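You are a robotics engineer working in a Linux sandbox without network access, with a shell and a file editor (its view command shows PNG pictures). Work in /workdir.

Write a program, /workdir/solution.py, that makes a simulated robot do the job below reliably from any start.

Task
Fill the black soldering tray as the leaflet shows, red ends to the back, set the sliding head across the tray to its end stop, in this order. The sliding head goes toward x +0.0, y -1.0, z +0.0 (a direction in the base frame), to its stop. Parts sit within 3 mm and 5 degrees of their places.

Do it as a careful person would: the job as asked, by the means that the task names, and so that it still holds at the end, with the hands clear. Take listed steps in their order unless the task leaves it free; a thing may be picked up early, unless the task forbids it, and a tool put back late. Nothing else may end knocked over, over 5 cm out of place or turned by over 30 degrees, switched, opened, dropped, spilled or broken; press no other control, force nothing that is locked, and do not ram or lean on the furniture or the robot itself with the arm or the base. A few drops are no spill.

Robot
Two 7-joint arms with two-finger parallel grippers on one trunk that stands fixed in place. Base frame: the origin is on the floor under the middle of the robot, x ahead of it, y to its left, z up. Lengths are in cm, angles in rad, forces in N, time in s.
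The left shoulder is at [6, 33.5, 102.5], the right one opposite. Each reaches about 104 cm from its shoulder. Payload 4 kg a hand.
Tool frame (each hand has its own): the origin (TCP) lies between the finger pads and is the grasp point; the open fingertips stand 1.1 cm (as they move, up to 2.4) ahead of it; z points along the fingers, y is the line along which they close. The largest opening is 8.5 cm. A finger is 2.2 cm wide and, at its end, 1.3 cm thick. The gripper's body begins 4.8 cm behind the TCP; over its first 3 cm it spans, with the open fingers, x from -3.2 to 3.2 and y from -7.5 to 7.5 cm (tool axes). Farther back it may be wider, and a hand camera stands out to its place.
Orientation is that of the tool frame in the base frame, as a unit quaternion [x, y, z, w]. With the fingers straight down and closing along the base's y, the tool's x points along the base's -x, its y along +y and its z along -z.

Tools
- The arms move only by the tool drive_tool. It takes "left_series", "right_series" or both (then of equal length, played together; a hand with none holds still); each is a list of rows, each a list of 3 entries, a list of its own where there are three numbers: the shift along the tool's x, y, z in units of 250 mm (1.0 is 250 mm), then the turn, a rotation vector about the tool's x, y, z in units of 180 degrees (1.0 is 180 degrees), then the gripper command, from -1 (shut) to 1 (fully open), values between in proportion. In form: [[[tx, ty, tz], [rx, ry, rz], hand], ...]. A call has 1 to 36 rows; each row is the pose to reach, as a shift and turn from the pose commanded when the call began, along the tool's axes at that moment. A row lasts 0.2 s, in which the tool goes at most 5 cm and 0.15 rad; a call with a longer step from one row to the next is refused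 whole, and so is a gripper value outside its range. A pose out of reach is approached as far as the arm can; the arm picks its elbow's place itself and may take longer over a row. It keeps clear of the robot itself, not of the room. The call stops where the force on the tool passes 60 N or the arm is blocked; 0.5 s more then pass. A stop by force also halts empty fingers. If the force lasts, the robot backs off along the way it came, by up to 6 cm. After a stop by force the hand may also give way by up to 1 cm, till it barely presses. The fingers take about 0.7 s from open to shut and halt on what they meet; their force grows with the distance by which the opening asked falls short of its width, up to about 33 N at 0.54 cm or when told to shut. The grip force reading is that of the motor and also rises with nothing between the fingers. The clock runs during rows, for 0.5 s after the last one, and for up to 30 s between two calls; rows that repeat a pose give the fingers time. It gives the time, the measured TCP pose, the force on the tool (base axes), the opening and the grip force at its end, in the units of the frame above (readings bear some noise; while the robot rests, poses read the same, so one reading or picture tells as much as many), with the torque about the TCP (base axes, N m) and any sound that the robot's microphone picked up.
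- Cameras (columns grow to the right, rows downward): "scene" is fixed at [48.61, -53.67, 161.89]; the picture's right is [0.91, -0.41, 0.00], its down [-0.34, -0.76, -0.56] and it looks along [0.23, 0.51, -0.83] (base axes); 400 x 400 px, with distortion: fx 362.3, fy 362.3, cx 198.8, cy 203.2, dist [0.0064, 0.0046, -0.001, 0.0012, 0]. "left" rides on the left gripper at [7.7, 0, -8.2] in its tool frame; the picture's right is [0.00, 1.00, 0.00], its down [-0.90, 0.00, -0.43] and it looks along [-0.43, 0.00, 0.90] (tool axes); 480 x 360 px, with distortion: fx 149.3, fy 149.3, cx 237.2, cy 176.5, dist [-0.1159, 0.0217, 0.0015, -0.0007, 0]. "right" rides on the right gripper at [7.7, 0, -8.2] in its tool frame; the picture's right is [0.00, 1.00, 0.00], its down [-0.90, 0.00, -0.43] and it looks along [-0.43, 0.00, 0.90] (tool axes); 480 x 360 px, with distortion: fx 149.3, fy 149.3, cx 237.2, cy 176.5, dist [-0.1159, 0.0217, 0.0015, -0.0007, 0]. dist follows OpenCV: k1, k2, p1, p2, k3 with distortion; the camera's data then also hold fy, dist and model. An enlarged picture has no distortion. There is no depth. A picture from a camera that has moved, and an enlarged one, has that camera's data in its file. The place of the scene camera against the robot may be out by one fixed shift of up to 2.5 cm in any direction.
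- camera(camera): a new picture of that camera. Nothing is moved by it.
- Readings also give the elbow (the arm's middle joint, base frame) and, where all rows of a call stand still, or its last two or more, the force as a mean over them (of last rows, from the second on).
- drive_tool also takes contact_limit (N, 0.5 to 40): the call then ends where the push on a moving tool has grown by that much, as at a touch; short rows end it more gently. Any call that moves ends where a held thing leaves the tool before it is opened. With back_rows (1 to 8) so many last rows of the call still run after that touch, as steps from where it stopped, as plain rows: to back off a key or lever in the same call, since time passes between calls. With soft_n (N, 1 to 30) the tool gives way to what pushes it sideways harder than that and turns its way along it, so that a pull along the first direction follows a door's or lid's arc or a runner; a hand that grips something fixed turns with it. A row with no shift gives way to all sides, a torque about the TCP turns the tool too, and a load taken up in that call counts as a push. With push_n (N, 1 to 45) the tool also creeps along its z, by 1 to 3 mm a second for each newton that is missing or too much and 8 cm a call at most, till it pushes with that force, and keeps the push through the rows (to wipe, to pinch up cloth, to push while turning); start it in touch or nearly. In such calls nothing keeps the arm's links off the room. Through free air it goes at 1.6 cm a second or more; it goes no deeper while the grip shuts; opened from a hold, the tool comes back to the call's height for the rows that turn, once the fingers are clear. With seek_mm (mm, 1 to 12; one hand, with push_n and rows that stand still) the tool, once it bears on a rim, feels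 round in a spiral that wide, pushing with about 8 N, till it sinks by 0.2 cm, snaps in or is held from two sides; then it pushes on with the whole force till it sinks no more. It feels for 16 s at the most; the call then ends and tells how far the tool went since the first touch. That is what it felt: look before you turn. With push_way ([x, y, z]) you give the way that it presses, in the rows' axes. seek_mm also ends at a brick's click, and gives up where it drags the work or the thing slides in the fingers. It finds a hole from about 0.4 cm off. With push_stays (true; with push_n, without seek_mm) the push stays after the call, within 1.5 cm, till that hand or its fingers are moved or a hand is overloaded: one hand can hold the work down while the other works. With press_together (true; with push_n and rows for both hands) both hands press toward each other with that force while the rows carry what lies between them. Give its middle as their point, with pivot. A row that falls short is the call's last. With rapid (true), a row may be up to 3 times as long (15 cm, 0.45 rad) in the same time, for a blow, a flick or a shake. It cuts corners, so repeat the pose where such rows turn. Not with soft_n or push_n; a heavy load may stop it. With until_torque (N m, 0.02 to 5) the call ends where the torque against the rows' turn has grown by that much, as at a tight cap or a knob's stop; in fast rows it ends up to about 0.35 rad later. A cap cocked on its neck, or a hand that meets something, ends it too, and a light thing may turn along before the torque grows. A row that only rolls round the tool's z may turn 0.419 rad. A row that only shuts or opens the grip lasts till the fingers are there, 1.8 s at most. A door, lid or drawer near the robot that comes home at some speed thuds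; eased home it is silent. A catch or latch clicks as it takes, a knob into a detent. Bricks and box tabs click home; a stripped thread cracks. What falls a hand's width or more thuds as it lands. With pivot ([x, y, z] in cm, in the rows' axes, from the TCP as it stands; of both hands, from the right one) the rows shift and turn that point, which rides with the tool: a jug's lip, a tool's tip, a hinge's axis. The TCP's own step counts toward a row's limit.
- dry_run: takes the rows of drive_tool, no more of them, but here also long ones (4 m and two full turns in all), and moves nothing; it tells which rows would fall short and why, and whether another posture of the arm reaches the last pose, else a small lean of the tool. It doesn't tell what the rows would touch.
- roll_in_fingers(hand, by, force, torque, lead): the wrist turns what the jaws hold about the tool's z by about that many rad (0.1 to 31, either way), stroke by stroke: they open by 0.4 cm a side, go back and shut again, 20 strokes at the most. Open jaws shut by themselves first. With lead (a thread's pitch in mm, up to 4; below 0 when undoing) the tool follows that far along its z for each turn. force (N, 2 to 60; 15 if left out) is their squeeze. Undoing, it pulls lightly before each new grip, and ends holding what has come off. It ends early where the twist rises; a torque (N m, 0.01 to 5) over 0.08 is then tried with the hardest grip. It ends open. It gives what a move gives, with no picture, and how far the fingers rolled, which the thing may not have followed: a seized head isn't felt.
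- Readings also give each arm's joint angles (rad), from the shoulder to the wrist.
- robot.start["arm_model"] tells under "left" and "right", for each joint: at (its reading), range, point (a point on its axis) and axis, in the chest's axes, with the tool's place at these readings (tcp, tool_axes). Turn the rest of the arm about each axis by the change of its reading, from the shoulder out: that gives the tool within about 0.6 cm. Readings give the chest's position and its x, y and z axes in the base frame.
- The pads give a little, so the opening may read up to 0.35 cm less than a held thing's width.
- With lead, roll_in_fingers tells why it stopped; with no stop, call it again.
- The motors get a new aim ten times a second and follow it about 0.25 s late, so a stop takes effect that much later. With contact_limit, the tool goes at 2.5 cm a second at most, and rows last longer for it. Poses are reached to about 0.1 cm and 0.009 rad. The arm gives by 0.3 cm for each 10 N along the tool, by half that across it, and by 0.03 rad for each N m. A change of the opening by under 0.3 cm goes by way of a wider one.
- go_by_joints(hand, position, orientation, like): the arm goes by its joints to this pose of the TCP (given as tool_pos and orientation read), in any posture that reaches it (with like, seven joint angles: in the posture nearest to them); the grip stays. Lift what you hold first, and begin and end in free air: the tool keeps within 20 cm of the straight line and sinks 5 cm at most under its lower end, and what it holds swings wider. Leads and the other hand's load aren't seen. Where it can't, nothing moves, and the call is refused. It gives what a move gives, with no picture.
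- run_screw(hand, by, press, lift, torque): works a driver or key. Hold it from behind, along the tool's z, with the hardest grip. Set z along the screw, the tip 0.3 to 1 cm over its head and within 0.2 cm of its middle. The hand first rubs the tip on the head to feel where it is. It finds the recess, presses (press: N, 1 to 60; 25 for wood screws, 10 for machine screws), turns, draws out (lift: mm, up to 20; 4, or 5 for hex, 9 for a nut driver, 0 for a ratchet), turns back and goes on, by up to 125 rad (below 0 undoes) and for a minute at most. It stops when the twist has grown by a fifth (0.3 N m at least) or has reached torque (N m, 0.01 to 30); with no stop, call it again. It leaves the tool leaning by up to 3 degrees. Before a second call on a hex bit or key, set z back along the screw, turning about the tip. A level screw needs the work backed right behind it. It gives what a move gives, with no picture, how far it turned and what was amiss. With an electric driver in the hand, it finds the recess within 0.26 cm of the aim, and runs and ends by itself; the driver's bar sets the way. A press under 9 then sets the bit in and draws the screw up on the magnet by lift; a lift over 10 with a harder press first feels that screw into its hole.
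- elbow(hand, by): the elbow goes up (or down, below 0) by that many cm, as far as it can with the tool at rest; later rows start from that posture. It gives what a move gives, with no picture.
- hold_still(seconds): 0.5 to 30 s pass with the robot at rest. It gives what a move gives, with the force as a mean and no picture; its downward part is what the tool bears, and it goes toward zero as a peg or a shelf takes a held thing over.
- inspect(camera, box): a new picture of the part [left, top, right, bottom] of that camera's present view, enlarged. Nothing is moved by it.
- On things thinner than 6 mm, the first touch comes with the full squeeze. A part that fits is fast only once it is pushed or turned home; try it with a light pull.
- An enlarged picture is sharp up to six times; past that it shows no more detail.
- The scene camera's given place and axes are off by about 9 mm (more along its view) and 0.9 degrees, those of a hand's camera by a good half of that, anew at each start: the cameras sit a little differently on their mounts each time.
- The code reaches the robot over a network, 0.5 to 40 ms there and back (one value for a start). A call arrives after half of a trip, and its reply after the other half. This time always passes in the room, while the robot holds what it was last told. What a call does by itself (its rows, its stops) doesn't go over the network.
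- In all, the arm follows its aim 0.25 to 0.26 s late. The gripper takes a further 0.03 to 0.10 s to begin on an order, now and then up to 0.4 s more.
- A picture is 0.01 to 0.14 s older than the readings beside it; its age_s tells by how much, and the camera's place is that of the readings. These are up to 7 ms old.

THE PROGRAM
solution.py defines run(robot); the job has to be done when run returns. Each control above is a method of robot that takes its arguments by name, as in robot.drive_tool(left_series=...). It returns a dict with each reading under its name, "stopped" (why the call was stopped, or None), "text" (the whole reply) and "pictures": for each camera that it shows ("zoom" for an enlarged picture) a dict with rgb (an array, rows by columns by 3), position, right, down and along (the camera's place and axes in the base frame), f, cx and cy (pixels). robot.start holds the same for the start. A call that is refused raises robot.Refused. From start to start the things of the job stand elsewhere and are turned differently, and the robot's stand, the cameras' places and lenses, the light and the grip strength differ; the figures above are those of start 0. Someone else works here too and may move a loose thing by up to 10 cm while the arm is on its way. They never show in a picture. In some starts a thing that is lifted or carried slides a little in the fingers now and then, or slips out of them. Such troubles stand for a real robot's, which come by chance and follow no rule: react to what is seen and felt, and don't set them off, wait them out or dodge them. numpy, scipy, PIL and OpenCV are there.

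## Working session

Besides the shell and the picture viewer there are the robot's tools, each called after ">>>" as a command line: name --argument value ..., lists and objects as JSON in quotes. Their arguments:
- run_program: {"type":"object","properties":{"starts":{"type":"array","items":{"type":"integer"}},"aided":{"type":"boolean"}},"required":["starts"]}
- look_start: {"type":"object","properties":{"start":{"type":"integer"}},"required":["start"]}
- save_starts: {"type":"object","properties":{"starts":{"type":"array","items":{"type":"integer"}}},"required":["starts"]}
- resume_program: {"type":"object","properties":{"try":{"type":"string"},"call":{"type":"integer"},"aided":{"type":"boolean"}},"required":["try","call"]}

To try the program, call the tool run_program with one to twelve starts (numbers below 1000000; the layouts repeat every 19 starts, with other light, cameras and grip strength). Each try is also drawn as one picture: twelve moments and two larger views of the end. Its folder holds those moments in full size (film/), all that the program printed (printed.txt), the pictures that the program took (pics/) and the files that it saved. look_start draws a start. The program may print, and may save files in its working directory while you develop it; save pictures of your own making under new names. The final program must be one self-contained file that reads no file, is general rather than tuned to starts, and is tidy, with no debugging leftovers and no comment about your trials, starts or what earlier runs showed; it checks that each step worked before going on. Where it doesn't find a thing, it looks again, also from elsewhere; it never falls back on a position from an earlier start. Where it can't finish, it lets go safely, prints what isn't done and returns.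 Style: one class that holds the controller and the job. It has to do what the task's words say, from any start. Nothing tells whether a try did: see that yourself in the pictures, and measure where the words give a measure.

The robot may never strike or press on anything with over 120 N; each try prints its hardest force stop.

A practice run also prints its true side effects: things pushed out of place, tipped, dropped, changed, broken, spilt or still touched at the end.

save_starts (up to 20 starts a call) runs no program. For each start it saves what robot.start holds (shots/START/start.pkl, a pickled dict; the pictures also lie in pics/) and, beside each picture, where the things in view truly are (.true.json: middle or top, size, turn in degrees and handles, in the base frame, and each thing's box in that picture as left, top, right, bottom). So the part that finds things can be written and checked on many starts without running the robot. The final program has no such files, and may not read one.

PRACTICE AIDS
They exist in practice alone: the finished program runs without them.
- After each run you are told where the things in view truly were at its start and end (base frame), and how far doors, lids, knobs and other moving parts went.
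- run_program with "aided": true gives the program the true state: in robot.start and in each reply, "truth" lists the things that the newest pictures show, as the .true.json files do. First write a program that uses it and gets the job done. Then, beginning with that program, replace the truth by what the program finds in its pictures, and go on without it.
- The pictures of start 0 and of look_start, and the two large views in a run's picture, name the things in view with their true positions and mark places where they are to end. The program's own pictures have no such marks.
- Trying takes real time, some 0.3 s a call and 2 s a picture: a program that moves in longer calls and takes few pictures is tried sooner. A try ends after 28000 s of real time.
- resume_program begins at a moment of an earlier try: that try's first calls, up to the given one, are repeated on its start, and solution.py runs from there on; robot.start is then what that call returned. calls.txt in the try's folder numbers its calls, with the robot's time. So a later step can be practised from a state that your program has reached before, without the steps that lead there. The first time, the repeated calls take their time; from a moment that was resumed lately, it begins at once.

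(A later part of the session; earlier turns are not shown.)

```bash
cd /workdir/dev/src; cat a_geometry.py b_models.py
```

```text
"""Fill the soldering tray as the leaflet shows, then slide the head to its end stop.

Lengths are in cm, poses are 4x4 matrices, and a box is [x0, x1, y0, y1, z0, z1].
Things are measured by fitting models of their edges to the hand cameras' pictures.
"""
from functools import cache
from heapq import heappop, heappush
from itertools import islice, product
from types import SimpleNamespace as Record

import cv2
import numpy as np
from numpy.linalg import inv, norm
from scipy.optimize import least_squares
from scipy.spatial.transform import Rotation


# ---------------------------------------------------------------- geometry

def frame(position=(0, 0, 0), turn=(0, 0, 0)):
    pose = np.eye(4)
    pose[:3, :3] = Rotation.from_rotvec(turn).as_matrix()
    pose[:3, 3] = position
    return pose


def twist(pose):
    """The shift and the rotation vector of a pose, as six numbers."""
    return np.r_[pose[:3, 3], Rotation.from_matrix(pose[:3, :3]).as_rotvec()]


def flat(position=(0, 0, 0), yaw=0.0):
    return frame(position, (0, 0, np.radians(yaw)))


def leaning(position, yaw, lean):
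    """A tool pose whose fingers lean from straight down toward the camera's side."""
    return flat(position, yaw) @ frame(turn=(0, -np.radians(lean), 0)) @ frame(turn=(np.pi, 0, 0))


def shifted(pose, shift):
    return frame(shift) @ pose


def carry(pose, points):
    return np.asarray(points, float) @ pose[:3, :3].T + pose[:3, 3]


def unit(vectors):
    return vectors / (norm(vectors, axis=-1, keepdims=True) + 1e-12)


def distance(a, b):
    return norm(a[:3, 3] - b[:3, 3])


def angle(a, b):
    return np.degrees(norm(twist(inv(a) @ b)[3:]))


def heading(pose):
    return np.degrees(np.arctan2(pose[1, 0], pose[0, 0]))


def mirrored(boxes, axis):
    boxes = np.array(boxes, float)
    other = boxes.copy()
    other[:, [2 * axis, 2 * axis + 1]] = -boxes[:, [2 * axis + 1, 2 * axis]]
    return np.vstack([boxes, other])


def grown(boxes, margin):
    return boxes + np.tile((-margin, margin), 3)


def crosses(start, ends, boxes):
    """Which of the lines from one start to many ends pass through a box."""
    way = (ends - start)[:, None] + 1e-9
    a, b = (boxes[:, 0::2] - start) / way, (boxes[:, 1::2] - start) / way
    return (np.minimum(a, b).max(2).clip(min=0) < np.maximum(a, b).min(2).clip(max=1)).any(1)


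def gap(points, boxes, horizon=3.0):
    """The least distance from points to boxes, below zero where one lies inside."""
    near = ((boxes[:, 0::2] < points.max(0) + horizon) & (boxes[:, 1::2] > points.min(0) - horizon)).all(1)
    if not near.any():
        return horizon
    out = np.maximum(boxes[near, 0::2] - points[:, None], points[:, None] - boxes[near, 1::2])
    return min(horizon, (norm(out.clip(min=0), axis=2) + out.max(2).clip(max=0)).min())


def skin(box, step):
    """Points spread over the faces of a box."""
    axes = [np.linspace(a, b, max(1, int(np.ceil((b - a) / step))) + (b > a)) for a, b in zip(box[0::2], box[1::2])]
    points = np.array(list(product(*axes)))
    return points[(np.isclose(points, box[0::2]) | np.isclose(points, box[1::2])).any(1)]


# ---------------------------------------------------------------- the gripper

HANDS = ("left", "right")
SIDE = {"left": 1, "right": -1}
SHOULDER, WRIST, REACH = np.array([6, 33.5, 102.5]), 30.95, 72.9
FULL_OPENING = 8.5
ROLLS = (0, 10, -10, 17, -17, 24, -24)
MOUNT = frame((7.7, 0, -8.2), (0, -np.arctan2(.43, .9), 0)) @ flat(yaw=90)


def fingertip(opening):
    """How far the fingertips stand ahead of the TCP."""
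    return np.sqrt(33.05 - (opening / 2 - .57) ** 2) - 3.3


def gripper_boxes(opening):
    """Pads, finger links and palm in the tool's frame; the slanting links are made of short pieces."""
    y, z = opening / 2, fingertip(opening)
    half = [(-1.1, 1.1, y, y + .8, z - 3.75, z), (-.8, .8, y, y + 1.3, z - 3.75, z - .45),
            (-1.5, 1.5, y, y + 1.4, z - 5, z - 3.6), (-.7, .7, y, y + 3.15, z - 5.7, z - 4.2),
            (-1.5, 1.5, 0, 2, -7.1, -4.8)]
    for y, z in np.linspace((1.27, -7.5), (y + .7, z - 4.2), 7)[1:-1]:
        half.append((-1.9, 1.9, y - .65, y + .65, z - .5, z + .45))
    return mirrored(half, 1)


@cache
def gripper_skin(opening):
    """Points on the hand, its fittings and the wrist, in the tool's frame."""
    turns = np.arange(28) * np.pi / 14
    sections = [(2.1, 2.9, -5.8), (2.7, 3.7, -6.8), (3.2, 4.25, -7.8), (3.5, 4.25, -9)]
    sections += [(3.85, 3.85, z) for z in range(-10, -23, -1)] + [(4.7, 4.7, z) for z in range(-23, -38, -2)]
    rings = [np.c_[x * np.cos(turns), y * np.sin(turns), z + 0 * turns] for x, y, z in sections]
    fittings = [(6.5, 9.8, -1.4, 1.4, -11.7, -8.2), (3.8, 6.5, -.6, .6, -12.6, -10.4),
                (3.5, 8, -4.6, 4.6, -16.6, -14.2), (-5.4, -3, -1.5, 1.5, -12, -8.2)]
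    return np.vstack(rings + [skin(box, .75) for box in gripper_boxes(opening)] + [skin(box, 1.2) for box in fittings])


def stretch(hand, tool):
    """The distance from the shoulder to the wrist."""
    return norm(carry(tool, (0, 0, -WRIST)) - SHOULDER * (1, SIDE[hand], 1))


def attitude(hand, tool):
    """A tool's lean, as a level rotation vector, and its yaw, counted the way that this wrist can turn."""
    lean = np.cross((0, 0, -1), tool[:3, 2])
    lean = unit(lean) * np.arctan2(norm(lean), -tool[2, 2])
    ahead = frame(turn=-lean)[:3, :3] @ tool[:3, 0]
    middle = -SIDE[hand] * np.radians(50)
    yaw = (np.arctan2(ahead[1], ahead[0]) - middle + np.pi) % (2 * np.pi) - np.pi + middle
    return np.r_[lean[:2], yaw]


def reaches(hand, tool):
    return stretch(hand, tool) < REACH and -195 < SIDE[hand] * np.degrees(attitude(hand, tool)[2]) < 100


def between(hand, start, goal, step=3.0):
    """Tool poses along a straight way that starts and ends gently; the step is their mean spacing."""
    a, b = (np.r_[pose[:3, 3], attitude(hand, pose)] for pose in (start, goal))
    count = int(max(norm((b - a)[:3]) / step, (norm((b - a)[3:5]) + abs(b[5] - a[5])) / .09)) + 1
    shares = np.arange(1, count + 1) / count
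    stations = a + (b - a) * (shares ** 2 * (3 - 2 * shares))[:, None]
    return [frame(s[:3], (s[3], s[4], 0)) @ leaning((0, 0, 0), np.degrees(s[5]), 0) for s in stations]


def grasps(body, depths, yaws, rolls=(0,), slides=(0,), best_lean=10, least_lean=-50):
    """Ways to pinch a box, with the fingertips down to some depth; the tool poses are in the box's frame."""
    corners, face, ways = skin(body, np.inf), skin((-1.1, 1.1, 0, 0, -2.4, 0), .1), []
    for yaw, roll, lean in product(yaws, rolls, range(least_lean, 51, 5)):
        turn = flat(yaw=yaw) @ frame(turn=(np.radians(roll), 0, 0)) @ leaning((0, 0, 0), 0, lean)
        axis = turn[:3, 1]
        width, span = 2 * body[2 * abs(axis[:2]).argmax() + 1], np.ptp(corners @ axis)
        opening = round(span + (.7 if roll else 1.2), 1)
        pad = carry(turn, face + (0, 0, fingertip(span)))
        for depth, slide in product(depths, slides):
            rise = depth - pad[:, 2].min() + max(0, abs(axis[2]) * (opening / 2 + .8) - .2)
            pads = [pad + side * axis * width / 2 + (0, 0, rise) for side in (1, -1)]
            touching = [(pad[:, 2] > body[4]) & (pad[:, 2] < body[5]) for pad in pads]
            if max(pad[:, 2].min() for pad in pads) < body[5] - .25:
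                x, y, _ = np.mean([pad[touch].mean(0) for pad, touch in zip(pads, touching)], 0) - slide * turn[:3, 0]
                bite = min(-face[touch, 2].mean() for touch in touching) + .1
                skew = abs((yaw + 45) % 90 - 45)
                cost = .8 / bite + abs(lean - best_lean) / 20 + abs(roll) / 4 + skew / 10 + 3 * abs(slide)
                ways.append(Record(tool=shifted(turn, (-x, -y, rise)), width=width, opening=opening, bite=bite,
                                   up=np.array([0, 0, 1]), cost=cost))
    return ways


# ---------------------------------------------------------------- edge models
# An edge sample is [point, tangent, face normal, colour, outline]. The colour (weights of log RGB)
# is stronger on the tangent's left. An outline counts only where it is seen against the background.

LIGHT, DARK = (1 / 3, 1 / 3, 1 / 3), (-1 / 3, -1 / 3, -1 / 3)
RED, GREEN, BLUE, COPPER, GOLD = (1, -1, 0), (-.5, 1, -.5), (-1, 0, 1), (.4, .8, -1.2), (0, 1, 0)


def segment(a, b, normal, colour, step, outline=False):
    a, b = np.array(a, float), np.array(b, float)
    count = max(1, round(norm(b - a) / step))
    points = [a + (b - a) * (k + .5) / count for k in range(count)]
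    return np.array([[*point, *unit(b - a), *normal, *colour, outline] for point in points])


def polygon(corners, colour, step, outline=False):
    following = np.roll(corners, -1, 0)
    normal = unit(np.cross(corners, following).sum(0))
    return np.vstack([segment(a, b, normal, colour, step, outline) for a, b in zip(corners, following)])


def rectangle(x0, x1, y0, y1, z, colour, step, outline=False):
    return polygon([(x0, y0, z), (x1, y0, z), (x1, y1, z), (x0, y1, z)], colour, step, outline)


def circle(centre, radius, colour, count=12):
    turns = np.arange(count) * 2 * np.pi / count
    ring = np.c_[np.cos(turns), np.sin(turns), 0 * turns] * radius / np.cos(np.pi / count)
    return polygon(centre + ring, colour, np.inf)


def bore(low, high, radius, colour):
    """The outlines of a hole along z through a plate."""
    samples = []
    for z, side in ((high, 1), (low, -1)):
        for sample in circle((0, 0, z), radius, colour, 20):
            point, tangent, normal = sample[:3], -side * sample[3:6], side * sample[6:9]
            samples.append(np.r_[point, tangent, normal, colour, 1])
            samples.append(np.r_[point, -tangent, np.cross(tangent, normal), colour, 1])
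    return np.array(samples)


def silhouette(boxes, colour, step):
    """The outlines of all faces of some boxes."""
    faces = []
    for box, axis, side in product(boxes, range(3), (0, 1)):
        ring = [(side, 0, 0), (side, 1, 0), (side, 1, 1), (side, 0, 1)][::1 if side else -1]
        corners = [[box[2 * k + end] for k, end in enumerate(np.roll(corner, axis))] for corner in ring]
        faces.append(polygon(corners, colour, step, True))
    return np.vstack(faces)


def shape(edges, boxes=(), **more):
    optional = {"key": None, "gripped": None, "seated": None, "close_ups": None, "sway": 0, "least_facing": .35}
    return Record(edges=np.vstack(edges), boxes=np.reshape(boxes, (-1, 6)), **optional | more)


def pads_model(opening):
    """The outlines of the finger pads as the hand's camera sees them, about the point between the fingertips."""
    edges = []
    for side in (1, -1):
        inner, outer = side * opening / 2, side * (opening / 2 + .65)
        lines = [((.55, inner, 0), (-.55, inner, 0)), ((-1.1, inner, -.6), (-1.1, inner, -3)),
                 ((1, outer - side * .1, -.23), (1, inner + side * .1, -.23)), ((1.1, outer, -1.1), (1.1, outer, -.6))]
        edges += [segment(*line[::side], (.7, 0, -.7), DARK, .08) for line in lines]
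    return shape(edges)


# ---------------------------------------------------------------- the machine and its parts
# The tray's frame has its origin in the tray's middle, level with the tops of the fences.
# Besides its edges, a part has the turns in which it fits its slot, a usual place on the bench, the ways in
# which it may rest, a swing by which it may tilt in the fingers, and a key feature that tells it from look-alikes.

COLUMNS, ROWS, POSTS = (9.3, 3.1, -3.1, -9.3), (3.16, -3.16), (13.1, -13.1)
BENCH, PLATE, FLOOR = -2.38, -1.93, -1.28


def tilts(*angles):
    """For each of some angles, the turns that tilt a thing by so much to every side."""
    ways = [np.array([np.cos(a), np.sin(a), 0]) for a in np.arange(8) * np.pi / 4]
    return [[frame(turn=np.radians(tilt) * way) for way in ways[:8 if tilt % 180 else 1]] for tilt in angles]


def colour_patch(hues, lengths, width, yaws, centre=(0, 0, 0), play=0):
    """The patch by which a part is noticed: its hues, its size, and how the part may lie relative to it."""
    return Record(hues=hues, lengths=lengths, width=width, yaws=yaws, centre=centre, play=play)


def tray_model():
    quarter = [(0, .2, 0, 1.86), (0, 1.2, 1.86, 2.26), (5.12, 6.52, 1.86, 2.26), (6.12, 6.52, 0, 1.86)]
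    column = mirrored(mirrored([(*piece, -1.5, 0) for piece in quarter], 0), 1)
    fences = np.vstack([column + (0, 0, y, y, 0, 0) for y in COLUMNS])
    rim = mirrored(mirrored([(6.9, 7.39, 0, 14.98, -2, -.36), (0, 7.39, 14.5, 14.98, -2, -.36)], 0), 1)
    pins = [box for y in COLUMNS for box in ((-.2, .2, y - .7, y + .7, 0, .85), (-.18, .18, y - .18, y + .18, 0, 1.65))]
    posts = [(x - .3, x + .3, y - .3, y + .3, -.2, 1.65) for x, y in product(ROWS, POSTS)]
    edges = [rectangle(*box[:4], 0, LIGHT, .35, True) for box in fences]
    edges += [circle((x, y, -.245), .595, LIGHT) for x, y in product(ROWS, POSTS)]
    border = [rectangle(-7.39, 7.39, -14.98, 14.98, -.36, DARK, .8, True)]
    border += [rectangle(6.9, 7.39, y - 1.88, y + 1.88, -.36, RED, .6) for y in COLUMNS]
    return shape(edges + border, np.vstack([fences, rim, pins, posts]), border=shape(border),
                 slab=(-7.39, 7.39, -14.98, 14.98, -2, -.36))


def panel_model():
    """A solar panel, with its red end toward +x."""
    bounds = np.array([-2.9, 2.9, -1.8, 1.8, -.15, .15])
    band, cell = rectangle(2.11, 2.88, -1.79, 1.79, .16, RED, .3), rectangle(-2.01, 2.1, -1.59, 1.59, .16, BLUE, .4)
    tabs = [rectangle(x - .24, x + .24, -.66, .66, .16, GOLD, .17) for x in (2.5, -2.5)]
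    return shape([band, cell, *tabs], bounds, name="panel", bounds=bounds, turns=(0,), swing=.08, usual=(-14, 8),
                 key=shape([band], least_facing=.6),
                 patch=colour_patch((-15, 13), (2.4, 4.6), .3, (90, -90), centre=(2.5, 0, .15)),
                 rests=tilts(0, 15, 30),
                 grasps=grasps(bounds, (-.8, -.45, -.13), (0, 180, 90, -90), slides=(0, .7, -.7)))


def link_model():
    """A copper link: a bridge on two feet, with its channel along x. Between the fingers, its hole is not dark."""
    sides = mirrored([(-.69, .69, .28, .415, -.69, .56), (-.69, .69, .28, .935, -.69, -.6)], 1)
    boxes = np.vstack([(-.69, .69, -.415, .415, .55, .64), sides])
    pierced = mirrored(mirrored([(.29, .69, 0, .415, .55, .64), (0, .69, .275, .415, .55, .64)], 0), 1)
    outline, hole = silhouette(boxes, COPPER, .15), circle((0, 0, .68), .268, DARK, 20)
    rim = silhouette(boxes, COPPER, .1)
    rim = rim[(rim[:, 2] > .5) | (abs(rim[:, 0]) > .45) & (abs(rim[:, 1]) > .3)]
    yaws = [a + b for a in range(0, 360, 90) for b in range(-30, 31, 10)]
    bounds = np.array([-.7, .7, -.95, .95, -.7, .7])
    return shape([outline, hole], boxes, name="link", bounds=bounds, turns=(0, 180), swing=.05, usual=(5, 33),
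                 key=shape([hole], least_facing=.6),
                 seated=shape([outline, hole], boxes),
                 gripped=shape([rim, bore(.55, .68, .268, COPPER)], np.vstack([pierced, sides])),
                 patch=colour_patch((12, 37), (1.1, 3.4), .85, range(0, 180, 10)),
                 rests=tilts(0, 180, 113, 90, 23, 45, 68, 135, 157),
                 grasps=grasps((-.7, .7, -.42, .42, -.7, .7), (-.45,), yaws, ROLLS, slides=(0, .5), best_lean=30))


def bar_model():
    """A green hold-down bar, lying along x, with a hole near each end. Once it is seated, posts fill the holes.

    A loose bar may lie on any of its faces, so it is looked for as a square rod with plain faces.
    """
    def outline(box):
        return np.vstack([silhouette([box], GREEN, .4), silhouette(mirrored([(13.7, *box[1:])], 0), GREEN, .12)])

    bounds, rod, on_side = (np.array([-14.1, 14.1, -y, y, -z, z]) for y, z in ((.695, .6), (.66, .63), (.6, .695)))
    holes, edges = [circle((x, 0, .6), .385, DARK, 20) for x in POSTS], outline(rod)
    upright = shape([outline(bounds), *holes], bounds, key=shape(holes))
    rests = [[frame(turn=np.radians((roll, pitch, 0))) for pitch in (0, 8, -8, 16, -16)] for roll in (0, 30, -30)]
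    return shape([edges], rod, name="bar", bounds=bounds, turns=(0, 180), swing=.04, usual=(0, -32), narrow=1.3,
                 key=shape([edges[abs(edges[:, 0]) > 14.09]], rod),
                 seated=shape([outline(bounds)], bounds),
                 gripped=upright,
                 close_ups=[upright, shape([outline(on_side)], on_side, sway=.25)],
                 patch=colour_patch((115, 165), (20, 33), .8, (0,), play=4),
                 rests=rests,
                 grasps=grasps(bounds, (-.4, -.05), (0, 180), slides=(0, 1.5, -1.5, 5, -5), least_lean=-10),
                 handovers=grasps(bounds, (-.35,), (0,), slides=(6, -6, 7.5, -7.5, 9, -9)))


TRAY, PANEL, LINK, BAR = tray_model(), panel_model(), link_model(), bar_model()

# The rail with its stops, the sliding head at the start of its way, and the leaflet's corner behind them.
HEAD_START, HEAD_STOP = 23, -18
RAIL = np.array([(10, 13, -24, 27.5, -2.1, 3.6), (10.2, 12.8, -24, -21.6, 3, 5.1), (10.2, 12.8, 25.6, 26.9, 3, 5.1)])
SPOOL = [(10.15 - 2.55 * np.cos(a), 10.15 + 2.55 * np.cos(a), 21.4, 24.6, 8.6, 11.2 + 2.55 * np.sin(a + .2))
         for a in np.arange(8) * .2]
HEAD = np.array([(9.2, 13.7, 20.5, 25.5, 1.3, 4.7), (10.1, 12.8, 21.7, 24.3, 4.7, 8.6), (0, 12.8, 21.7, 24.3, 7, 8.6),
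                 (9.5, 10.7, 21.1, 24.9, 7.4, 11.9), (-1.9, 7.1, 21.1, 24.9, 7.1, 11.7), (-1.5, 4.5, 20, 25.5, 1.6, 9),
                 (-1.5, 1.5, 21.5, 24.5, 11.5, 17), (-2, 2, 21, 25, 17, 18.1), *SPOOL])
MACHINE = np.vstack([RAIL, HEAD, (21, 60, -26, 14, -2, 25)])
FIXTURES = np.vstack([MACHINE, TRAY.boxes])
# The bench, the machine's plate and the tray's floor.
GROUND = np.array([(-90, 90, -90, 90, -9, BENCH), (-7.8, 13.5, -23.2, 28.3, -9, PLATE),
                   (-7.4, 7.4, -15, 15, -9, FLOOR)])
# The piece of the rack, with its two ribs, under a panel that lies on it.
RACK = np.array([(-3.4, 3.4, -3.4, 3.4, -2, -1.1), *mirrored([(1.6, 2.1, -3.4, 3.4, -2, -.15)], 0)])
# What stands at the sides of the bench, and all that a travelling hand keeps clear of.
NEIGHBOURS = np.array([(-13, -3, -60, -44, -2, 5), (-21, 60, -90, -53, -2, 14), (-21, 60, 49, 90, -2, -.6)])
CLUTTER = np.vstack([grown(MACHINE, .7), NEIGHBOURS, (-21, 60, -90, 90, -9, -.6), (-7.4, 7.4, -15, 15, -2, 1.7)])


# ---------------------------------------------------------------- taking and leaving parts

def is_tumbled(part):
    return part.model is LINK and part.pose[2, 2] < .96


def footing(link, yaw=0.0):
    """A level frame under a link, given in the link's own frame, and the link's corners in that level frame."""
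    corners = np.vstack([skin(box, np.inf) for box in LINK.boxes])
    level = inv(link.pose) @ flat((*link.pose[:2, 3], carry(link.pose, corners)[:, 2].min()), yaw)
    return level, carry(inv(level), corners)


def sweeps(link):
    """Ways to set one finger of the wide-open hand behind a link, to sweep it out of a corner."""
    level, ways = footing(link)[0], []
    aside, tip = FULL_OPENING / 2 - 1 - .3 * is_tumbled(link), fingertip(FULL_OPENING)
    for yaw, lean, side in product(range(0, 360, 10), range(10, 51, 2), (1, -1)):
        turn = leaning((0, 0, 0), yaw, lean)
        x, y, _ = carry(turn, (-.6, side * aside, tip - .3))
        tool = level @ shifted(turn, (-x, -y, .17 - carry(turn, (-1.1, 0, tip))[2]))
        ways.append(Record(tool=tool, width=None, opening=FULL_OPENING, bite=.35, up=level[:3, 2],
                           cost=8 + lean / 20 + 22 * is_tumbled(link), sweep=-2.7 * side * tool[:3, 1]))
    return ways


def square_grasps(link):
    """Ways to pinch a link that has fallen over, by its ends or, clear of its feet, by its walls."""
    yaws, ways = [a + b for a in (0, 180) for b in (0, 12, -12, 24, -24)], []
    for axis, half in ((0, .7), (1, .42)):
        x, y, z = link.pose[:3, axis]
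        if abs(z) > .45 or axis == 1 and link.pose[2, 2] < -.6:
            continue
        level, corners = footing(link, np.degrees(np.arctan2(-x, y)))
        for grasp in grasps((-.7, .7, -half, half, 0, corners[:, 2].max()), (.2,), yaws, ROLLS, best_lean=0):
            tool = level @ grasp.tool
            pad = carry(tool, [(x, 0, fingertip(2 * half) - back) for x, back in product((1.1, -1.1), (0, 1.5))])
            lift = max(0, -.5 - pad[:, 2].min()) * axis
            if lift < .8:
                grasp.tool, grasp.up, grasp.cost = shifted(tool, (0, 0, lift)), level[:3, 2], 2 + grasp.cost
                grasp.opening = round(grasp.opening + .9 * axis, 1)
                ways.append(grasp)
    return ways


def rough_grasps(link):
    """Ways to pinch a link that has fallen over from any side, however it will then sit in the fingers."""
    ways = []
    for yaw in range(0, 180, 15):
        level, corners = footing(link, yaw)
        low, high = corners.min(0), corners.max(0)
        half, middle = (high - low) / 2, (high + low) / 2 * (1, 1, 0)
        for grasp in grasps((-half[0], half[0], -half[1], half[1], 0, high[2]), (.2, .65), (0, 180), best_lean=0):
            grasp.tool, grasp.up = level @ shifted(grasp.tool, middle), level[:3, 2]
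            grasp.cost += 3 + 4 * half[1]
            ways.append(grasp)
    return ways


def ways_to_take(part):
    """The grasps that may suit a part as it lies, the best first."""
    ways = part.model.grasps + (sweeps(part) if part.model is LINK else [])
    ways += square_grasps(part) + rough_grasps(part) if is_tumbled(part) else []
    return sorted(ways, key=lambda grasp: grasp.cost)


def set_down(place, model, hold, width):
    """How to leave a held part at a place: the tool's pose, and the tilt and the fall that the hand cannot spare it."""
    tool = place @ inv(hold)
    excess = max(0, np.arccos(np.clip(-tool[2, 2], -1, 1)) - np.radians(50 if tool[2, 0] > 0 else 30))
    tool = frame(place[:3, 3], unit(np.cross(tool[:3, 2], (0, 0, -1))) * excess) @ frame(-place[:3, 3]) @ tool
    lowest = carry(tool @ hold, skin(model.bounds, np.inf))[:, 2].min()
    fall = max(0, lowest - carry(tool, gripper_skin(round(width, 1)))[:, 2].min())
    return shifted(tool, (0, 0, place[2, 3] + model.bounds[4] - lowest + fall)), np.degrees(excess), fall


def crowding(room):
    """What it costs to grasp with so little room."""
    return 8 * max(0, .9 - room) + 25 * max(0, .2 - room)


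def pinched(hold):
    """A part's pose in the tool's frame once the pads have squared and centred it."""
    axis = hold[:3, abs(hold[1, :3]).argmax()]
    swing = np.cross(axis, (0, np.sign(axis[1]), 0))
    return frame(hold[:3, 3] * (1, 0, 1), unit(swing) * np.arcsin(norm(swing))) @ frame(turn=twist(hold)[3:])
```

```bash
cd /workdir/dev/src; cat c_vision.py d_robot.py
```

```text
# ---------------------------------------------------------------- pictures

def pixels(view, points):
    seen = carry(view.world, points)
    return view.centre + view.focus * seen[..., :2] / seen[..., 2:].clip(min=.1)


def on_level(view, spots, height):
    """Where the lines of sight through some pixels meet a level plane."""
    rays = np.c_[(np.atleast_2d(spots) - view.centre) / view.focus, np.ones(len(np.atleast_2d(spots)))]
    rays = rays @ view.world[:3, :3]
    return view.eye + rays * (height - view.eye[2]) / rays[:, 2:].clip(max=-1e-3)


def shades(view, spots):
    """The log colours at some rows of pixels."""
    spots = spots.astype(np.float32)
    return cv2.remap(view.image, spots[..., 0], spots[..., 1], cv2.INTER_LINEAR, borderMode=cv2.BORDER_REPLICATE)


def in_sight(view, points, screens=()):
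    spots = pixels(view, points)
    seen = ((spots > 3) & (spots < np.array(view.image.shape[1::-1]) - 4)).all(1)
    for pose, boxes in [*view.screens, *screens]:
        seen &= ~crosses(carry(inv(pose), view.eye), carry(inv(pose), points), boxes)
    return seen


def shown_edges(view, model, pose, screens=()):
    """The edge samples of a model that a view should show, and their normals in the picture."""
    eye, edges = carry(inv(pose), view.eye), model.edges
    rays = unit(eye - edges[:, :3])
    facing, beyond = (rays * edges[:, 6:9]).sum(1), (rays * np.cross(edges[:, 3:6], edges[:, 6:9])).sum(1)
    spaced = np.arange(len(edges)) * .618 % 1 < 1.2 * np.hypot(facing, beyond)
    edges = edges[np.where(edges[:, 12], (facing > 0) & (beyond <= 0), facing > model.least_facing) & spaced]
    edges = edges[in_sight(view, carry(pose, edges[:, :3]), screens)]
    points, tangents, normals = edges[:, :3], edges[:, 3:6], edges[:, 6:9]
    beside = points + .02 * np.cross(tangents, normals)
    inner = (edges[:, 12] > 0) & crosses(eye, 2 * beside - eye, model.boxes)
    edges = edges[~inner & ~crosses(eye, points + .02 * normals, model.boxes)]
    here, ahead = (pixels(view, carry(pose, edges[:, :3] + step * edges[:, 3:6])) for step in (0, .01))
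    along = unit(ahead - here)
    return edges, np.c_[-along[:, 1], along[:, 0]]


def scale(view, points):
    """Pixels per cm at some points."""
    return view.focus / np.median(carry(view.world, points)[:, 2])


def sweep(view, model, poses, reach, step, screens=(), ways=((1, 0, 0), (0, 1, 0))):
    """The best of some poses, each tried with shifts along some ways, and its score."""
    steps = np.arange(-round(reach / step), round(reach / step) + 1) * step
    shifts = np.array(list(product(steps, repeat=len(ways)))) @ np.array(ways)
    best = (poses[0], -1)
    for pose in poses:
        edges, normals = shown_edges(view, model, pose, screens)
        if len(edges) < 8:
            continue
        points = carry(pose, edges[:, :3])
        spots = pixels(view, points[:, None] + shifts)
        across = normals[:, None] * max(1, .7 * step * scale(view, points))
        contrast = (shades(view, spots - across) - shades(view, spots + across)) @ edges[:, 9:12, None]
        scores = np.tanh(contrast[..., 0] / .4).mean(0) - .01 * norm(shifts, axis=1) / reach
        if scores.max() > best[1]:
            best = (shifted(pose, shifts[scores.argmax()]), scores.max())
    return best


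def find_edges(view, model, pose, reach, screens):
    """Where the picture shows each edge sample, searched along its normal."""
    edges, normals = shown_edges(view, model, pose, screens)
    if len(edges) == 0:
        return Record(view=view, points=edges[:, :3], spots=normals, normals=normals, count=0, slack=1)
    points = carry(pose, edges[:, :3])
    spots, density = pixels(view, points), scale(view, points)
    reach = max(2, reach * density)
    offsets = np.arange(-reach - 2, reach + 2.25, .5)
    lines = spots[:, None] + offsets[:, None] * normals[:, None]
    along = 1.5 * normals[:, None, ::-1] * (1, -1)
    profile = sum(shades(view, lines + k * along) for k in (-1, 0, 1)) / 3
    rows, offsets = np.arange(len(edges)), offsets[2:-2]
    contrast = ((profile[:, :-4] - profile[:, 4:]) @ edges[:, 9:12, None])[..., 0]
    chosen = (contrast * np.exp(-.5 * (offsets / reach) ** 2) * (abs(offsets) <= reach)).argmax(1)

    # Blur shifts an edge of the log picture toward its dark side, so it is placed by the plain values.
    slope = np.exp(profile[:, :-4]) - np.exp(profile[:, 4:])
    slope = (slope @ unit(slope[rows, chosen])[..., None])[..., 0]
    peak = (slope * (abs(offsets - offsets[chosen, None]) <= 1.5)).argmax(1).clip(1, len(offsets) - 2)
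    before, top, after = (slope[rows, peak + k] for k in (-1, 0, 1))
    found = (contrast[rows, chosen] > .06) & (top >= before) & (top >= after)
    offset = offsets[peak] + .5 * ((before - after) / (2 * (before - 2 * top + after) - 1e-9)).clip(-1, 1)
    return Record(view=view, points=edges[found, :3], spots=(spots + offset[:, None] * normals)[found],
                  normals=normals[found], count=len(edges), slack=max(1, .035 * density))


def fit(views, model, pose, spread, reaches=(.4, .25, .12, .06), screens=()):
    """Fit a model to the edges in some views; gives its pose and the share of its edges that were found.

    The spread tells how far (cm, rad) each of its six freedoms is likely to be from the given pose.
    """
    first, stiffness = pose, 1 / np.array(spread, float) ** 2
    for reach in reaches:
        finds = [find_edges(view, model, pose, reach, screens) for view in views]
        if sum(len(find.points) for find in finds) < 8:
            return first, 0.0

        def misses(at):
            return np.concatenate([((pixels(f.view, carry(at, f.points)) - f.spots) * f.normals).sum(1) / f.slack
                                   for f in finds])

        for _ in range(4):
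            miss = misses(pose)
            slopes = np.stack([(misses(pose @ frame(e[:3], e[3:])) - miss) / 1e-4 for e in 1e-4 * np.eye(6)], 1)
            weights = 1 / (1 + (miss / max(.5, 1.5 * np.median(abs(miss)))) ** 2)
            step = -np.linalg.solve(slopes.T @ (slopes * weights[:, None]) + np.diag(stiffness),
                                    slopes.T @ (weights * miss) + stiffness * twist(inv(first) @ pose))
            pose = pose @ frame(step[:3], step[3:])
    return pose, (abs(miss) < 1).sum() / sum(find.count for find in finds)


def coloured(view, hues, saturation):
    """Which pixels of a view lie within some range of hues."""
    hue, vividness, brightness = np.moveaxis(view.hsv, 2, 0)
    return ((2. * hue - hues[0]) % 360 <= hues[1] - hues[0]) & (vividness > saturation) & (brightness > 40)


def densest(values, span):
    """Which of some values lie in the stretch of a given length that holds most of them."""
    ordered = np.sort(values)
    low = ordered[(np.searchsorted(ordered, ordered + span) - np.arange(len(ordered))).argmax()]
    return (values >= low) & (values <= low + span)


def stripes(points, length):
    """Split some points on a level into straight stripes, which may touch or cross."""
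    for _ in range(3):
        if len(points) > 200:
            turned = (carry(flat(yaw=yaw), points) for yaw in range(180))
            along, across, _ = max(turned, key=lambda turned: densest(turned[:, 1], 1.3).sum()).T
            inside = abs(across - np.median(across[densest(across, 1.3)])) < 1
            inside[inside] = densest(along[inside], length)
            yield points[inside]
            points = points[~inside]


def patches(view, patch, height, screens=()):
    """The middles and directions of the spots in a view that have a certain colour and size."""
    _, labels, sizes, _ = cv2.connectedComponentsWithStats(coloured(view, patch.hues, 50).astype(np.uint8))
    spots = [on_level(view, np.argwhere(labels == label)[:, ::-1], height)
             for label in np.flatnonzero(sizes[1:, cv2.CC_STAT_AREA] > 30) + 1]
    if patch.play and spots:
        points = np.vstack(spots)
        spots = stripes(points[in_sight(view, points, screens)], patch.lengths[1] - 1)
    for points in spots:
        middle, sides, yaw = cv2.minAreaRect(points[:, :2].astype(np.float32))
        if patch.lengths[0] < max(sides) < patch.lengths[1] and min(sides) > patch.width:
            yield np.r_[middle, height], yaw + 90 * (sides[1] > sides[0])


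def locate(view, model, guesses, reach, spread, screens=(), **options):
    """The pose near one of some guesses that suits a view best, and how well it does."""
    pose, _ = sweep(view, model, guesses, reach, .1, screens, **options)
    pose, quality = fit([view], model, pose, spread, (.3, .2, .12, .06), screens)
    if model.key and len(shown_edges(view, model.key, pose, screens)[0]) > 12:
        if fit([view], model.key, pose, (.02, .02, .02, .01, .01, .01), (.06,), screens)[1] < .5:
            quality /= 2
    return pose, quality


def identify(view, model, place, yaw):
    """The pose of the part whose coloured patch is seen at some place, and how well it suits the view."""
    rises = (-1.2, 0, 1.2) if model.bounds[1] > 1 else (0,)
    places = [on_level(view, pixels(view, place), place[2] + rise)[0] for rise in rises]
    slides = np.arange(-model.patch.play, model.patch.play + .1, .8)
    best = (None, -1)
    for rests in model.rests:
        guesses = [flat(place, yaw + turn) @ rest @ frame(np.subtract((slide, 0, 0), model.patch.centre))
                   for place, turn, rest, slide in product(places, model.patch.yaws, rests, slides)]
        best = max(best, locate(view, model, guesses, .4, (.8, .8, .8, .1, .1, .2)), key=lambda find: find[1])
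        if best[1] > .82:
            return best
    return polish(view, model, *best) if best[1] > .45 else best


def polish(view, model, pose, quality):
    """Try a doubtful pose a little nearer, farther and otherwise tilted, for as long as that helps."""
    for _ in range(3):
        ray = unit(view.eye - pose[:3, 3])
        guesses = [shifted(pose, ray * nearer) @ tilt for nearer, tilt in product((0, -.6, .6), sum(tilts(0, 8), []))]
        better, fitting = locate(view, model, guesses, .3, (.8, .8, .8, .15, .15, .2))
        if fitting < quality + .03:
            break
        pose, quality = better, fitting
    return pose, quality


def meeting_point(views, places):
    """Where the lines of sight from several views to some places come closest."""
    rays = [unit(place - view.eye) for view, place in zip(views, places)]
    weights = [np.eye(3) - .97 * np.outer(ray, ray) for ray in rays]
    return np.linalg.solve(sum(weights), sum(weight @ place for weight, place in zip(weights, places)))


def displaced(view, shift):
    """A view in which everything is taken to lie off by some shift."""
    return Record(**vars(view) | {"world": view.world @ frame(shift), "eye": view.eye - shift})


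def reconcile(views, model, place):
    """The pose of a small part near some place that suits several views best, and how well it does."""
    def search(pose, step):
        return [sweep(view, model, [pose], 1.2, step, ways=view.world[:2, :3]) for view in views]

    guesses = [flat(place, yaw) @ rest for yaw, rest in product(model.patch.yaws, sum(model.rests, []))]
    guesses.sort(key=lambda guess: -sum(score for _, score in search(guess, .15)))
    best = (frame(place), 0)
    for pose in guesses[:30]:
        for reaches in ((.3, .2), (.2, .12), (.12, .06)):
            places = [found[:3, 3] for found, _ in search(pose, .08)]
            middle = meeting_point(views, places)
            aligned = [displaced(view, seen - middle) for view, seen in zip(views, places)]
            pose, _ = fit(aligned, model, shifted(pose, middle - pose[:3, 3]), (.3, .3, .3, .2, .2, .2), reaches)
        quality = np.mean([locate(view, model, [pose], .5, (.3, .3, .3, .03, .03, .03))[1] for view in views])
        best = max(best, (pose, quality), key=lambda find: find[1])
    return best


# ---------------------------------------------------------------- the job

class Mishap(Exception):
    """A step did not go as planned."""


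class TrayJob:
    POSTURE = [0.3, 0.5, -0.1, 1.4, 0.0, 1.1, -0.3]
    ABOVE, HOVER = (0, 0, 4.2), (0, 0, 3.4)
    SPOTS = [(-14, 8), (-14, 28), (-14, -10), (0, 35), (17, 27), (0, -32), (0, 8), (0, -8), (-14, -30),
             (14, 40), (14, -36), (-6, 46), (-4, -44)]

    def __init__(self, robot):
        self.robot = robot
        self.state = robot.start
        self.lens = {hand: robot.start["pictures"][hand] for hand in HANDS}
        self.mount = {hand: MOUNT for hand in HANDS}
        self.tool = {hand: self.reading(hand) for hand in HANDS}
        self.averaged = {hand: 1 for hand in HANDS}
        self.asked = {hand: FULL_OPENING for hand in HANDS}
        self.hand = "left"
        self.tray = self.held = self.sought = None
        self.ground, self.searches = GROUND, 0
        self.loose, self.vacated, self.failed = [], [], []
        self.slots = [Record(model=model, pose=pose, filled=False) for model, pose in
                      [(PANEL, flat((ROWS[0], y, -.32))) for y in COLUMNS]
                      + [(PANEL, flat((ROWS[1], y, -.32))) for y in COLUMNS[::-1]]
                      + [(LINK, flat((0, y, .53), 90)) for y in COLUMNS]
                      + [(BAR, flat((x, 0, .43), 90)) for x in ROWS]]

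    # ------------------------------------------------------------ plain moves of the working hand

    def reading(self, hand):
        return frame(self.state[f"{hand}_tool_pos"], Rotation.from_quat(self.state[f"{hand}_orientation"]).as_rotvec())

    def here(self):
        return self.tool[self.hand]

    def opening(self):
        return float(np.clip(self.state[f"{self.hand}_gripper_width"], 0, FULL_OPENING))

    def arrive(self, aim):
        """Take in a move's result. The arm is steadier than its readings, so they only nudge the known pose."""
        hand, reading = self.hand, self.reading(self.hand)
        arrived = not self.state["stopped"] and distance(reading, aim) < .7 and angle(reading, aim) < 3
        self.averaged[hand] = min(self.averaged[hand] + 1, 15) if arrived else 1
        nudge = twist(inv(aim) @ reading) / self.averaged[hand]
        self.tool[hand] = aim @ frame(nudge[:3], nudge[3:])
        if self.held and self.opening() < self.held.narrowest:
            self.held = None
            raise Mishap("a part slipped out of the fingers")
        return arrived

    def command(self, control, **arguments):
        try:
            return getattr(self.robot, control)(**arguments)
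        except self.robot.Refused as refusal:
            raise Mishap(f"the robot refused a call ({refusal})") from refusal

    def drive(self, poses, **options):
        """Drive through some poses, one row each; tells whether the tool got to the last."""
        grip = 2 * self.asked[self.hand] / FULL_OPENING - 1
        for first in range(0, len(poses), 36):
            batch = poses[first:first + 36]
            steps = [twist(inv(self.here()) @ pose) for pose in batch]
            rows = [[(step[:3] / 25).tolist(), (step[3:] / np.pi).tolist(), grip] for step in steps]
            self.state = self.command("drive_tool", **{f"{self.hand}_series": rows}, **options)
            if not self.arrive(batch[-1]):
                return False
        return True

    def move(self, goal):
        return self.drive(between(self.hand, self.here(), goal) + [goal])

    def feel(self, legs, force, wobble=0.0, soft=30):
        """Creep along some legs, each a goal and a step, until something is touched; gives the distance left.

        A touch counts once it stops the tool a second time at the same place. The arm follows its rows
        most exactly in the soft mode, which is by default so stiff that it does not give way.
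        """
        poses = [self.here()]
        for goal, step in legs:
            start = poses[-1]
            way = twist(inv(start) @ goal)
            count = int(max(norm(way[:3]) / step, norm(way[3:]) / .05)) + 1
            poses += [start @ frame(way[:3] * k / count, way[3:] * k / count) for k in range(1, count + 1)]
        for k in range(2, count):
            poses[-k] = shifted(poses[-k], wobble * np.array([np.cos(k), np.sin(k), 0]))
        while len(poses) > 1:
            before = self.here()
            if self.drive(poses[1:], contact_limit=force, soft_n=soft) or distance(before, self.here()) < .3:
                break
            poses = poses[max(1, np.argmin([distance(pose, self.here()) for pose in poses])):]
        return float((self.here() - goal)[:3, 3] @ unit((start - goal)[:3, 3]))

    def set_opening(self, opening):
        if opening != self.asked[self.hand] or abs(opening - self.opening()) > .3:
            self.asked[self.hand] = opening
            self.drive([self.here()])

    def home_pose(self):
        return leaning((46, 35 * SIDE[self.hand], 105), 0, 10)

    def untwist(self):
        """Bring the arm into the posture from which it works."""
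        goal = self.home_pose()
        self.state = self.command("go_by_joints", hand=self.hand, position=goal[:3, 3].tolist(), like=self.POSTURE,
                                  orientation=Rotation.from_matrix(goal[:3, :3]).as_quat().tolist())
        self.arrive(goal)

    def use(self, hand):
        """Make a hand the working one, once the other is out of the way."""
        if hand != self.hand:
            self.travel(self.home_pose())
            self.hand = hand

    # ------------------------------------------------------------ travelling

    def room(self, tool, boxes, opening=None):
        """How far the hand, with what it holds, stays from some boxes in the tray's frame."""
        points = gripper_skin(round(opening or max(self.opening(), self.asked[self.hand]), 1))
        if self.held and not opening:
            points = np.vstack([points, carry(self.held.hold, skin(self.held.model.bounds, 1))])
        return gap(carry(inv(self.tray) @ tool, points), boxes)

    def is_free(self, start, goal, tight):
        """Whether a straight way keeps clear of things; near some tight places, it need only be no tighter."""
        def needed(pose):
            return min(1, *(room - .2 + .08 * distance(pose, end) for end, room in tight))

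        longest = max(REACH, stretch(self.hand, start), stretch(self.hand, goal)) + .01
        return all(stretch(self.hand, pose) < longest and self.room(pose, CLUTTER) > needed(pose)
                   for pose in between(self.hand, start, goal, 1.5))

    def stations(self, pose):
        """Places by way of which the hand may come to a pose or leave it."""
        side, (x, y, z) = SIDE[self.hand], self.on_tray(pose)
        shifts = [(0, 0, 2), (0, 0, 5), (0, 0, 10), (-3, 0, 16), (-5, 0, 24)]
        shifts += [(-5, 0, 2), (-10, 0, 2), (0, 4 * side, 0), (-.7, 4 * side, 1), (-1.5, 9 * side, 1)]
        shifts += [(front - x, aside - y, max(0, 4.5 - z))
                   for front, aside in product((-9.5, -13), (y, 14, 34 * side, 42 * side))]
        places = [shifted(pose, shift) for shift in shifts] + [pose @ frame((0, 0, -back)) for back in (8, 16, 24)]
        return [place for place in places if stretch(self.hand, place) < REACH + .3 and self.room(place, CLUTTER) > .8]

    def route(self, goal):
        """Tool poses along the shortest and lowest way found that keeps clear of the machine."""
        start = self.here()
        tight = [(end, self.room(end, CLUTTER)) for end in (start, goal)]
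        places = [start, goal, *self.stations(start), *self.stations(goal), self.home_pose()]
        queue, reached = [(0, 0, [0])], set()
        while queue:
            _, length, way = heappop(queue)
            last = places[way[-1]]
            if way[-1] in reached or reached and not self.is_free(places[way[-2]], last, tight):
                continue
            if last is goal:
                legs = [between(self.hand, places[a], places[b]) for a, b in zip(way, way[1:])]
                return sum(legs, []) + [goal]
            reached.add(way[-1])
            for k, place in enumerate(places):
                further = length + 3 + norm((place - last)[:3, 3] * (1, 1, 7 if self.held else 1))
                heappush(queue, (further + distance(place, goal), further, way + [k]))
        raise Mishap("there is no clear way for the hand")

    def withdraw(self):
        """Feel the way up into the open, if the hand is down among things."""
        if self.room(self.here(), CLUTTER) < 1:
            places = [shifted(self.here(), (0, 0, 3.8)), self.here() @ frame((0, 0, -4.5))]
            self.feel([(max(places, key=lambda place: min(1, self.room(place, MACHINE))), .5)], 12)

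    def travel(self, goal):
        """Go to a pose; an arm that gets stuck on the way is brought back into its usual posture first."""
        if self.drive(self.route(goal)):
            return
        self.withdraw()
        self.drive(self.route(shifted(self.here(), (self.home_pose() - self.here())[:3, 3])))
        if distance(self.here(), self.home_pose()) < 8:
            self.untwist()
        if not self.drive(self.route(goal)):
            raise Mishap("the arm did not get through")

    # ------------------------------------------------------------ looking

    def look(self, point, radius):
        """An enlarged picture of the surroundings of a point."""
        lens, tool = self.lens[self.hand], self.here()
        world = inv(tool @ self.mount[self.hand])
        x, y, depth = carry(world, point)
        off = np.array([x, y]) / depth
        squeeze = 1 + lens["dist"][0] * (off @ off) + lens["dist"][1] * (off @ off) ** 2
        size = np.array(lens["rgb"].shape[1::-1])
        half = size / size[1] * np.clip(lens["f"] * np.arctan(radius / depth), 27, size[1] / 2 - 1)
        middle = np.clip((lens["cx"], lens["cy"]) + lens["f"] * off * squeeze, half, size - half)
        box = [int(side) for side in (*(middle - half), *(middle + half))]
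        picture = self.command("inspect", camera=self.hand, box=box)["pictures"]["zoom"]
        rgb = cv2.GaussianBlur(picture["rgb"].astype(np.float32), (0, 0), .7)
        screens = [(tool, gripper_boxes(self.opening()))] + ([] if self.tray is None else [(self.tray, MACHINE)])
        return Record(image=np.log(rgb + 20), hsv=cv2.cvtColor(rgb.astype(np.uint8), cv2.COLOR_RGB2HSV),
                      focus=picture["f"], centre=np.array([picture["cx"], picture["cy"]]), world=world,
                      eye=inv(world)[:3, 3], tool=tool, screens=screens)

    def viewpoints(self, point, away, leans=(20, 30, 40, 50), yaws=(0, -30, 30, -60, 60, -90)):
        """Tool poses from which the camera sees a point from so far away."""
        sight = carry(MOUNT, away * unit(np.array([0, -.12, 1])))
        for lean, yaw in product(leans, yaws):
            pose = leaning((0, 0, 0), yaw * SIDE[self.hand], lean)
            pose[:3, 3] = point - carry(pose, sight)
            eye, aim = carry(inv(self.tray), [(pose @ MOUNT)[:3, 3], point])
            if (stretch(self.hand, pose) < REACH - .8 and self.room(pose, CLUTTER) > 1.2
                    and not crosses(eye, aim[None], grown(MACHINE, .8))[0]):
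                yield pose

    def find_fingertips(self):
        """The pose of the point between the open fingertips, in the camera's frame."""
        best = Record(quality=0)
        for x, y in ((62, 38), (56, 44), (66, 30), (58, 22)):
            self.move(leaning((x, y * SIDE[self.hand], 104), 0, 28))
            model, tips = pads_model(self.opening()), self.here() @ frame((0, 0, fingertip(self.opening())))
            view = self.look(carry(tips, (0, 0, -.7)), 5.5)
            view.screens = []
            tips, _ = sweep(view, model, [tips @ frame((0, 0, z)) for z in np.arange(-2, 2.1, .2)], 1.5, .1)
            tips, quality = fit([view], model, tips, (1, 1, 1, .003, .003, .03), (.25, .12, .06))
            self.note("pads", quality, twist(inv(view.tool) @ tips))
            if quality > best.quality:
                best = Record(quality=quality, pose=view.world @ tips)
            if quality > .8:
                break
        if best.quality < .5:
            raise Mishap("the camera does not show the fingers")
        return best.pose

    def find_tray(self):
        """Search the bench for the tray, from one place after another."""
        for x, y in ((52, 8), (52, -5), (58, 25), (45, 12)):
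            self.move(leaning((x, y * SIDE[self.hand], 104), 0, 25))
            guess = flat((x + 18, 0, 76))
            view = self.look(guess[:3, 3], 35)
            pose, _ = sweep(view, TRAY.border, [guess @ flat(yaw=yaw) for yaw in range(-15, 16, 5)], 22, .6)
            pose, quality = fit([view], TRAY.border, pose, (3, 3, 3, .005, .005, .1), (1.5, 1, .5, .3))
            self.note("tray", quality, twist(pose))
            if quality > .55:
                return pose
        raise Mishap("the tray is not to be found")

    def calibrate(self):
        """Work out how the camera sits on the hand, and where the tray stands, from views of fingers and tray."""
        side, sightings = SIDE[self.hand], []
        tips, tips_on_tool = self.find_fingertips(), np.array([0, 0, fingertip(self.opening())])
        first = self.mount[self.hand] = shifted(MOUNT, tips_on_tool - (MOUNT @ tips)[:3, 3])
        if self.tray is None:
            self.tray = self.find_tray()
        for place, yaw, lean in (((-6, 3, 11), 0, 20), ((-1, 2, 11), -90, 22), ((-6, 2, 11), -170, 5),
                                 ((-8, 6, 9), -30, 30), ((-5, 4, 10), 45, 12)):
            self.travel(leaning(carry(self.tray, np.multiply(place, (1, side, 1))), yaw * side, lean))
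            view = self.look(self.tray[:3, 3], 15)
            pose, _ = sweep(view, TRAY, [shifted(self.tray, (0, 0, z)) for z in (0, -.4, .4, -.8, .8)], 1.6, .2)
            pose, quality = fit([view], TRAY, pose, (1, 1, 1, .01, .01, .03), (.3, .2, .12, .06))
            self.note("sighting", quality, twist(pose))
            if quality > .5:
                sightings.append((view.tool, view.world @ pose))
            if len(sightings) == 4:
                break
        if len(sightings) < 3:
            raise Mishap("the tray is not seen well enough")

        def unpack(x):
            return first @ frame(x[:3], x[3:6]), flat(x[6:9], x[9])

        def misses(x):
            mount, tray = unpack(x)
            seen = [twist(inv(tray) @ tool @ mount @ pose) * (1, 1, 1, 15, 15, 30) for tool, pose in sightings]
            fingers = twist(mount @ tips)
            return np.concatenate([*seen, 3 * (fingers[:3] - tips_on_tool), [fingers[3:] @ (-18, 0, 24)]])

        result = least_squares(misses, np.r_[np.zeros(6), self.tray[:3, 3], 0], loss="soft_l1", f_scale=.1)
        self.mount[self.hand], self.tray = unpack(result.x)
        self.note("calib", self.hand, result.x, np.sqrt((result.fun[:-4].reshape(-1, 6) ** 2).mean(0)), len(sightings), result.fun[-4:])
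```

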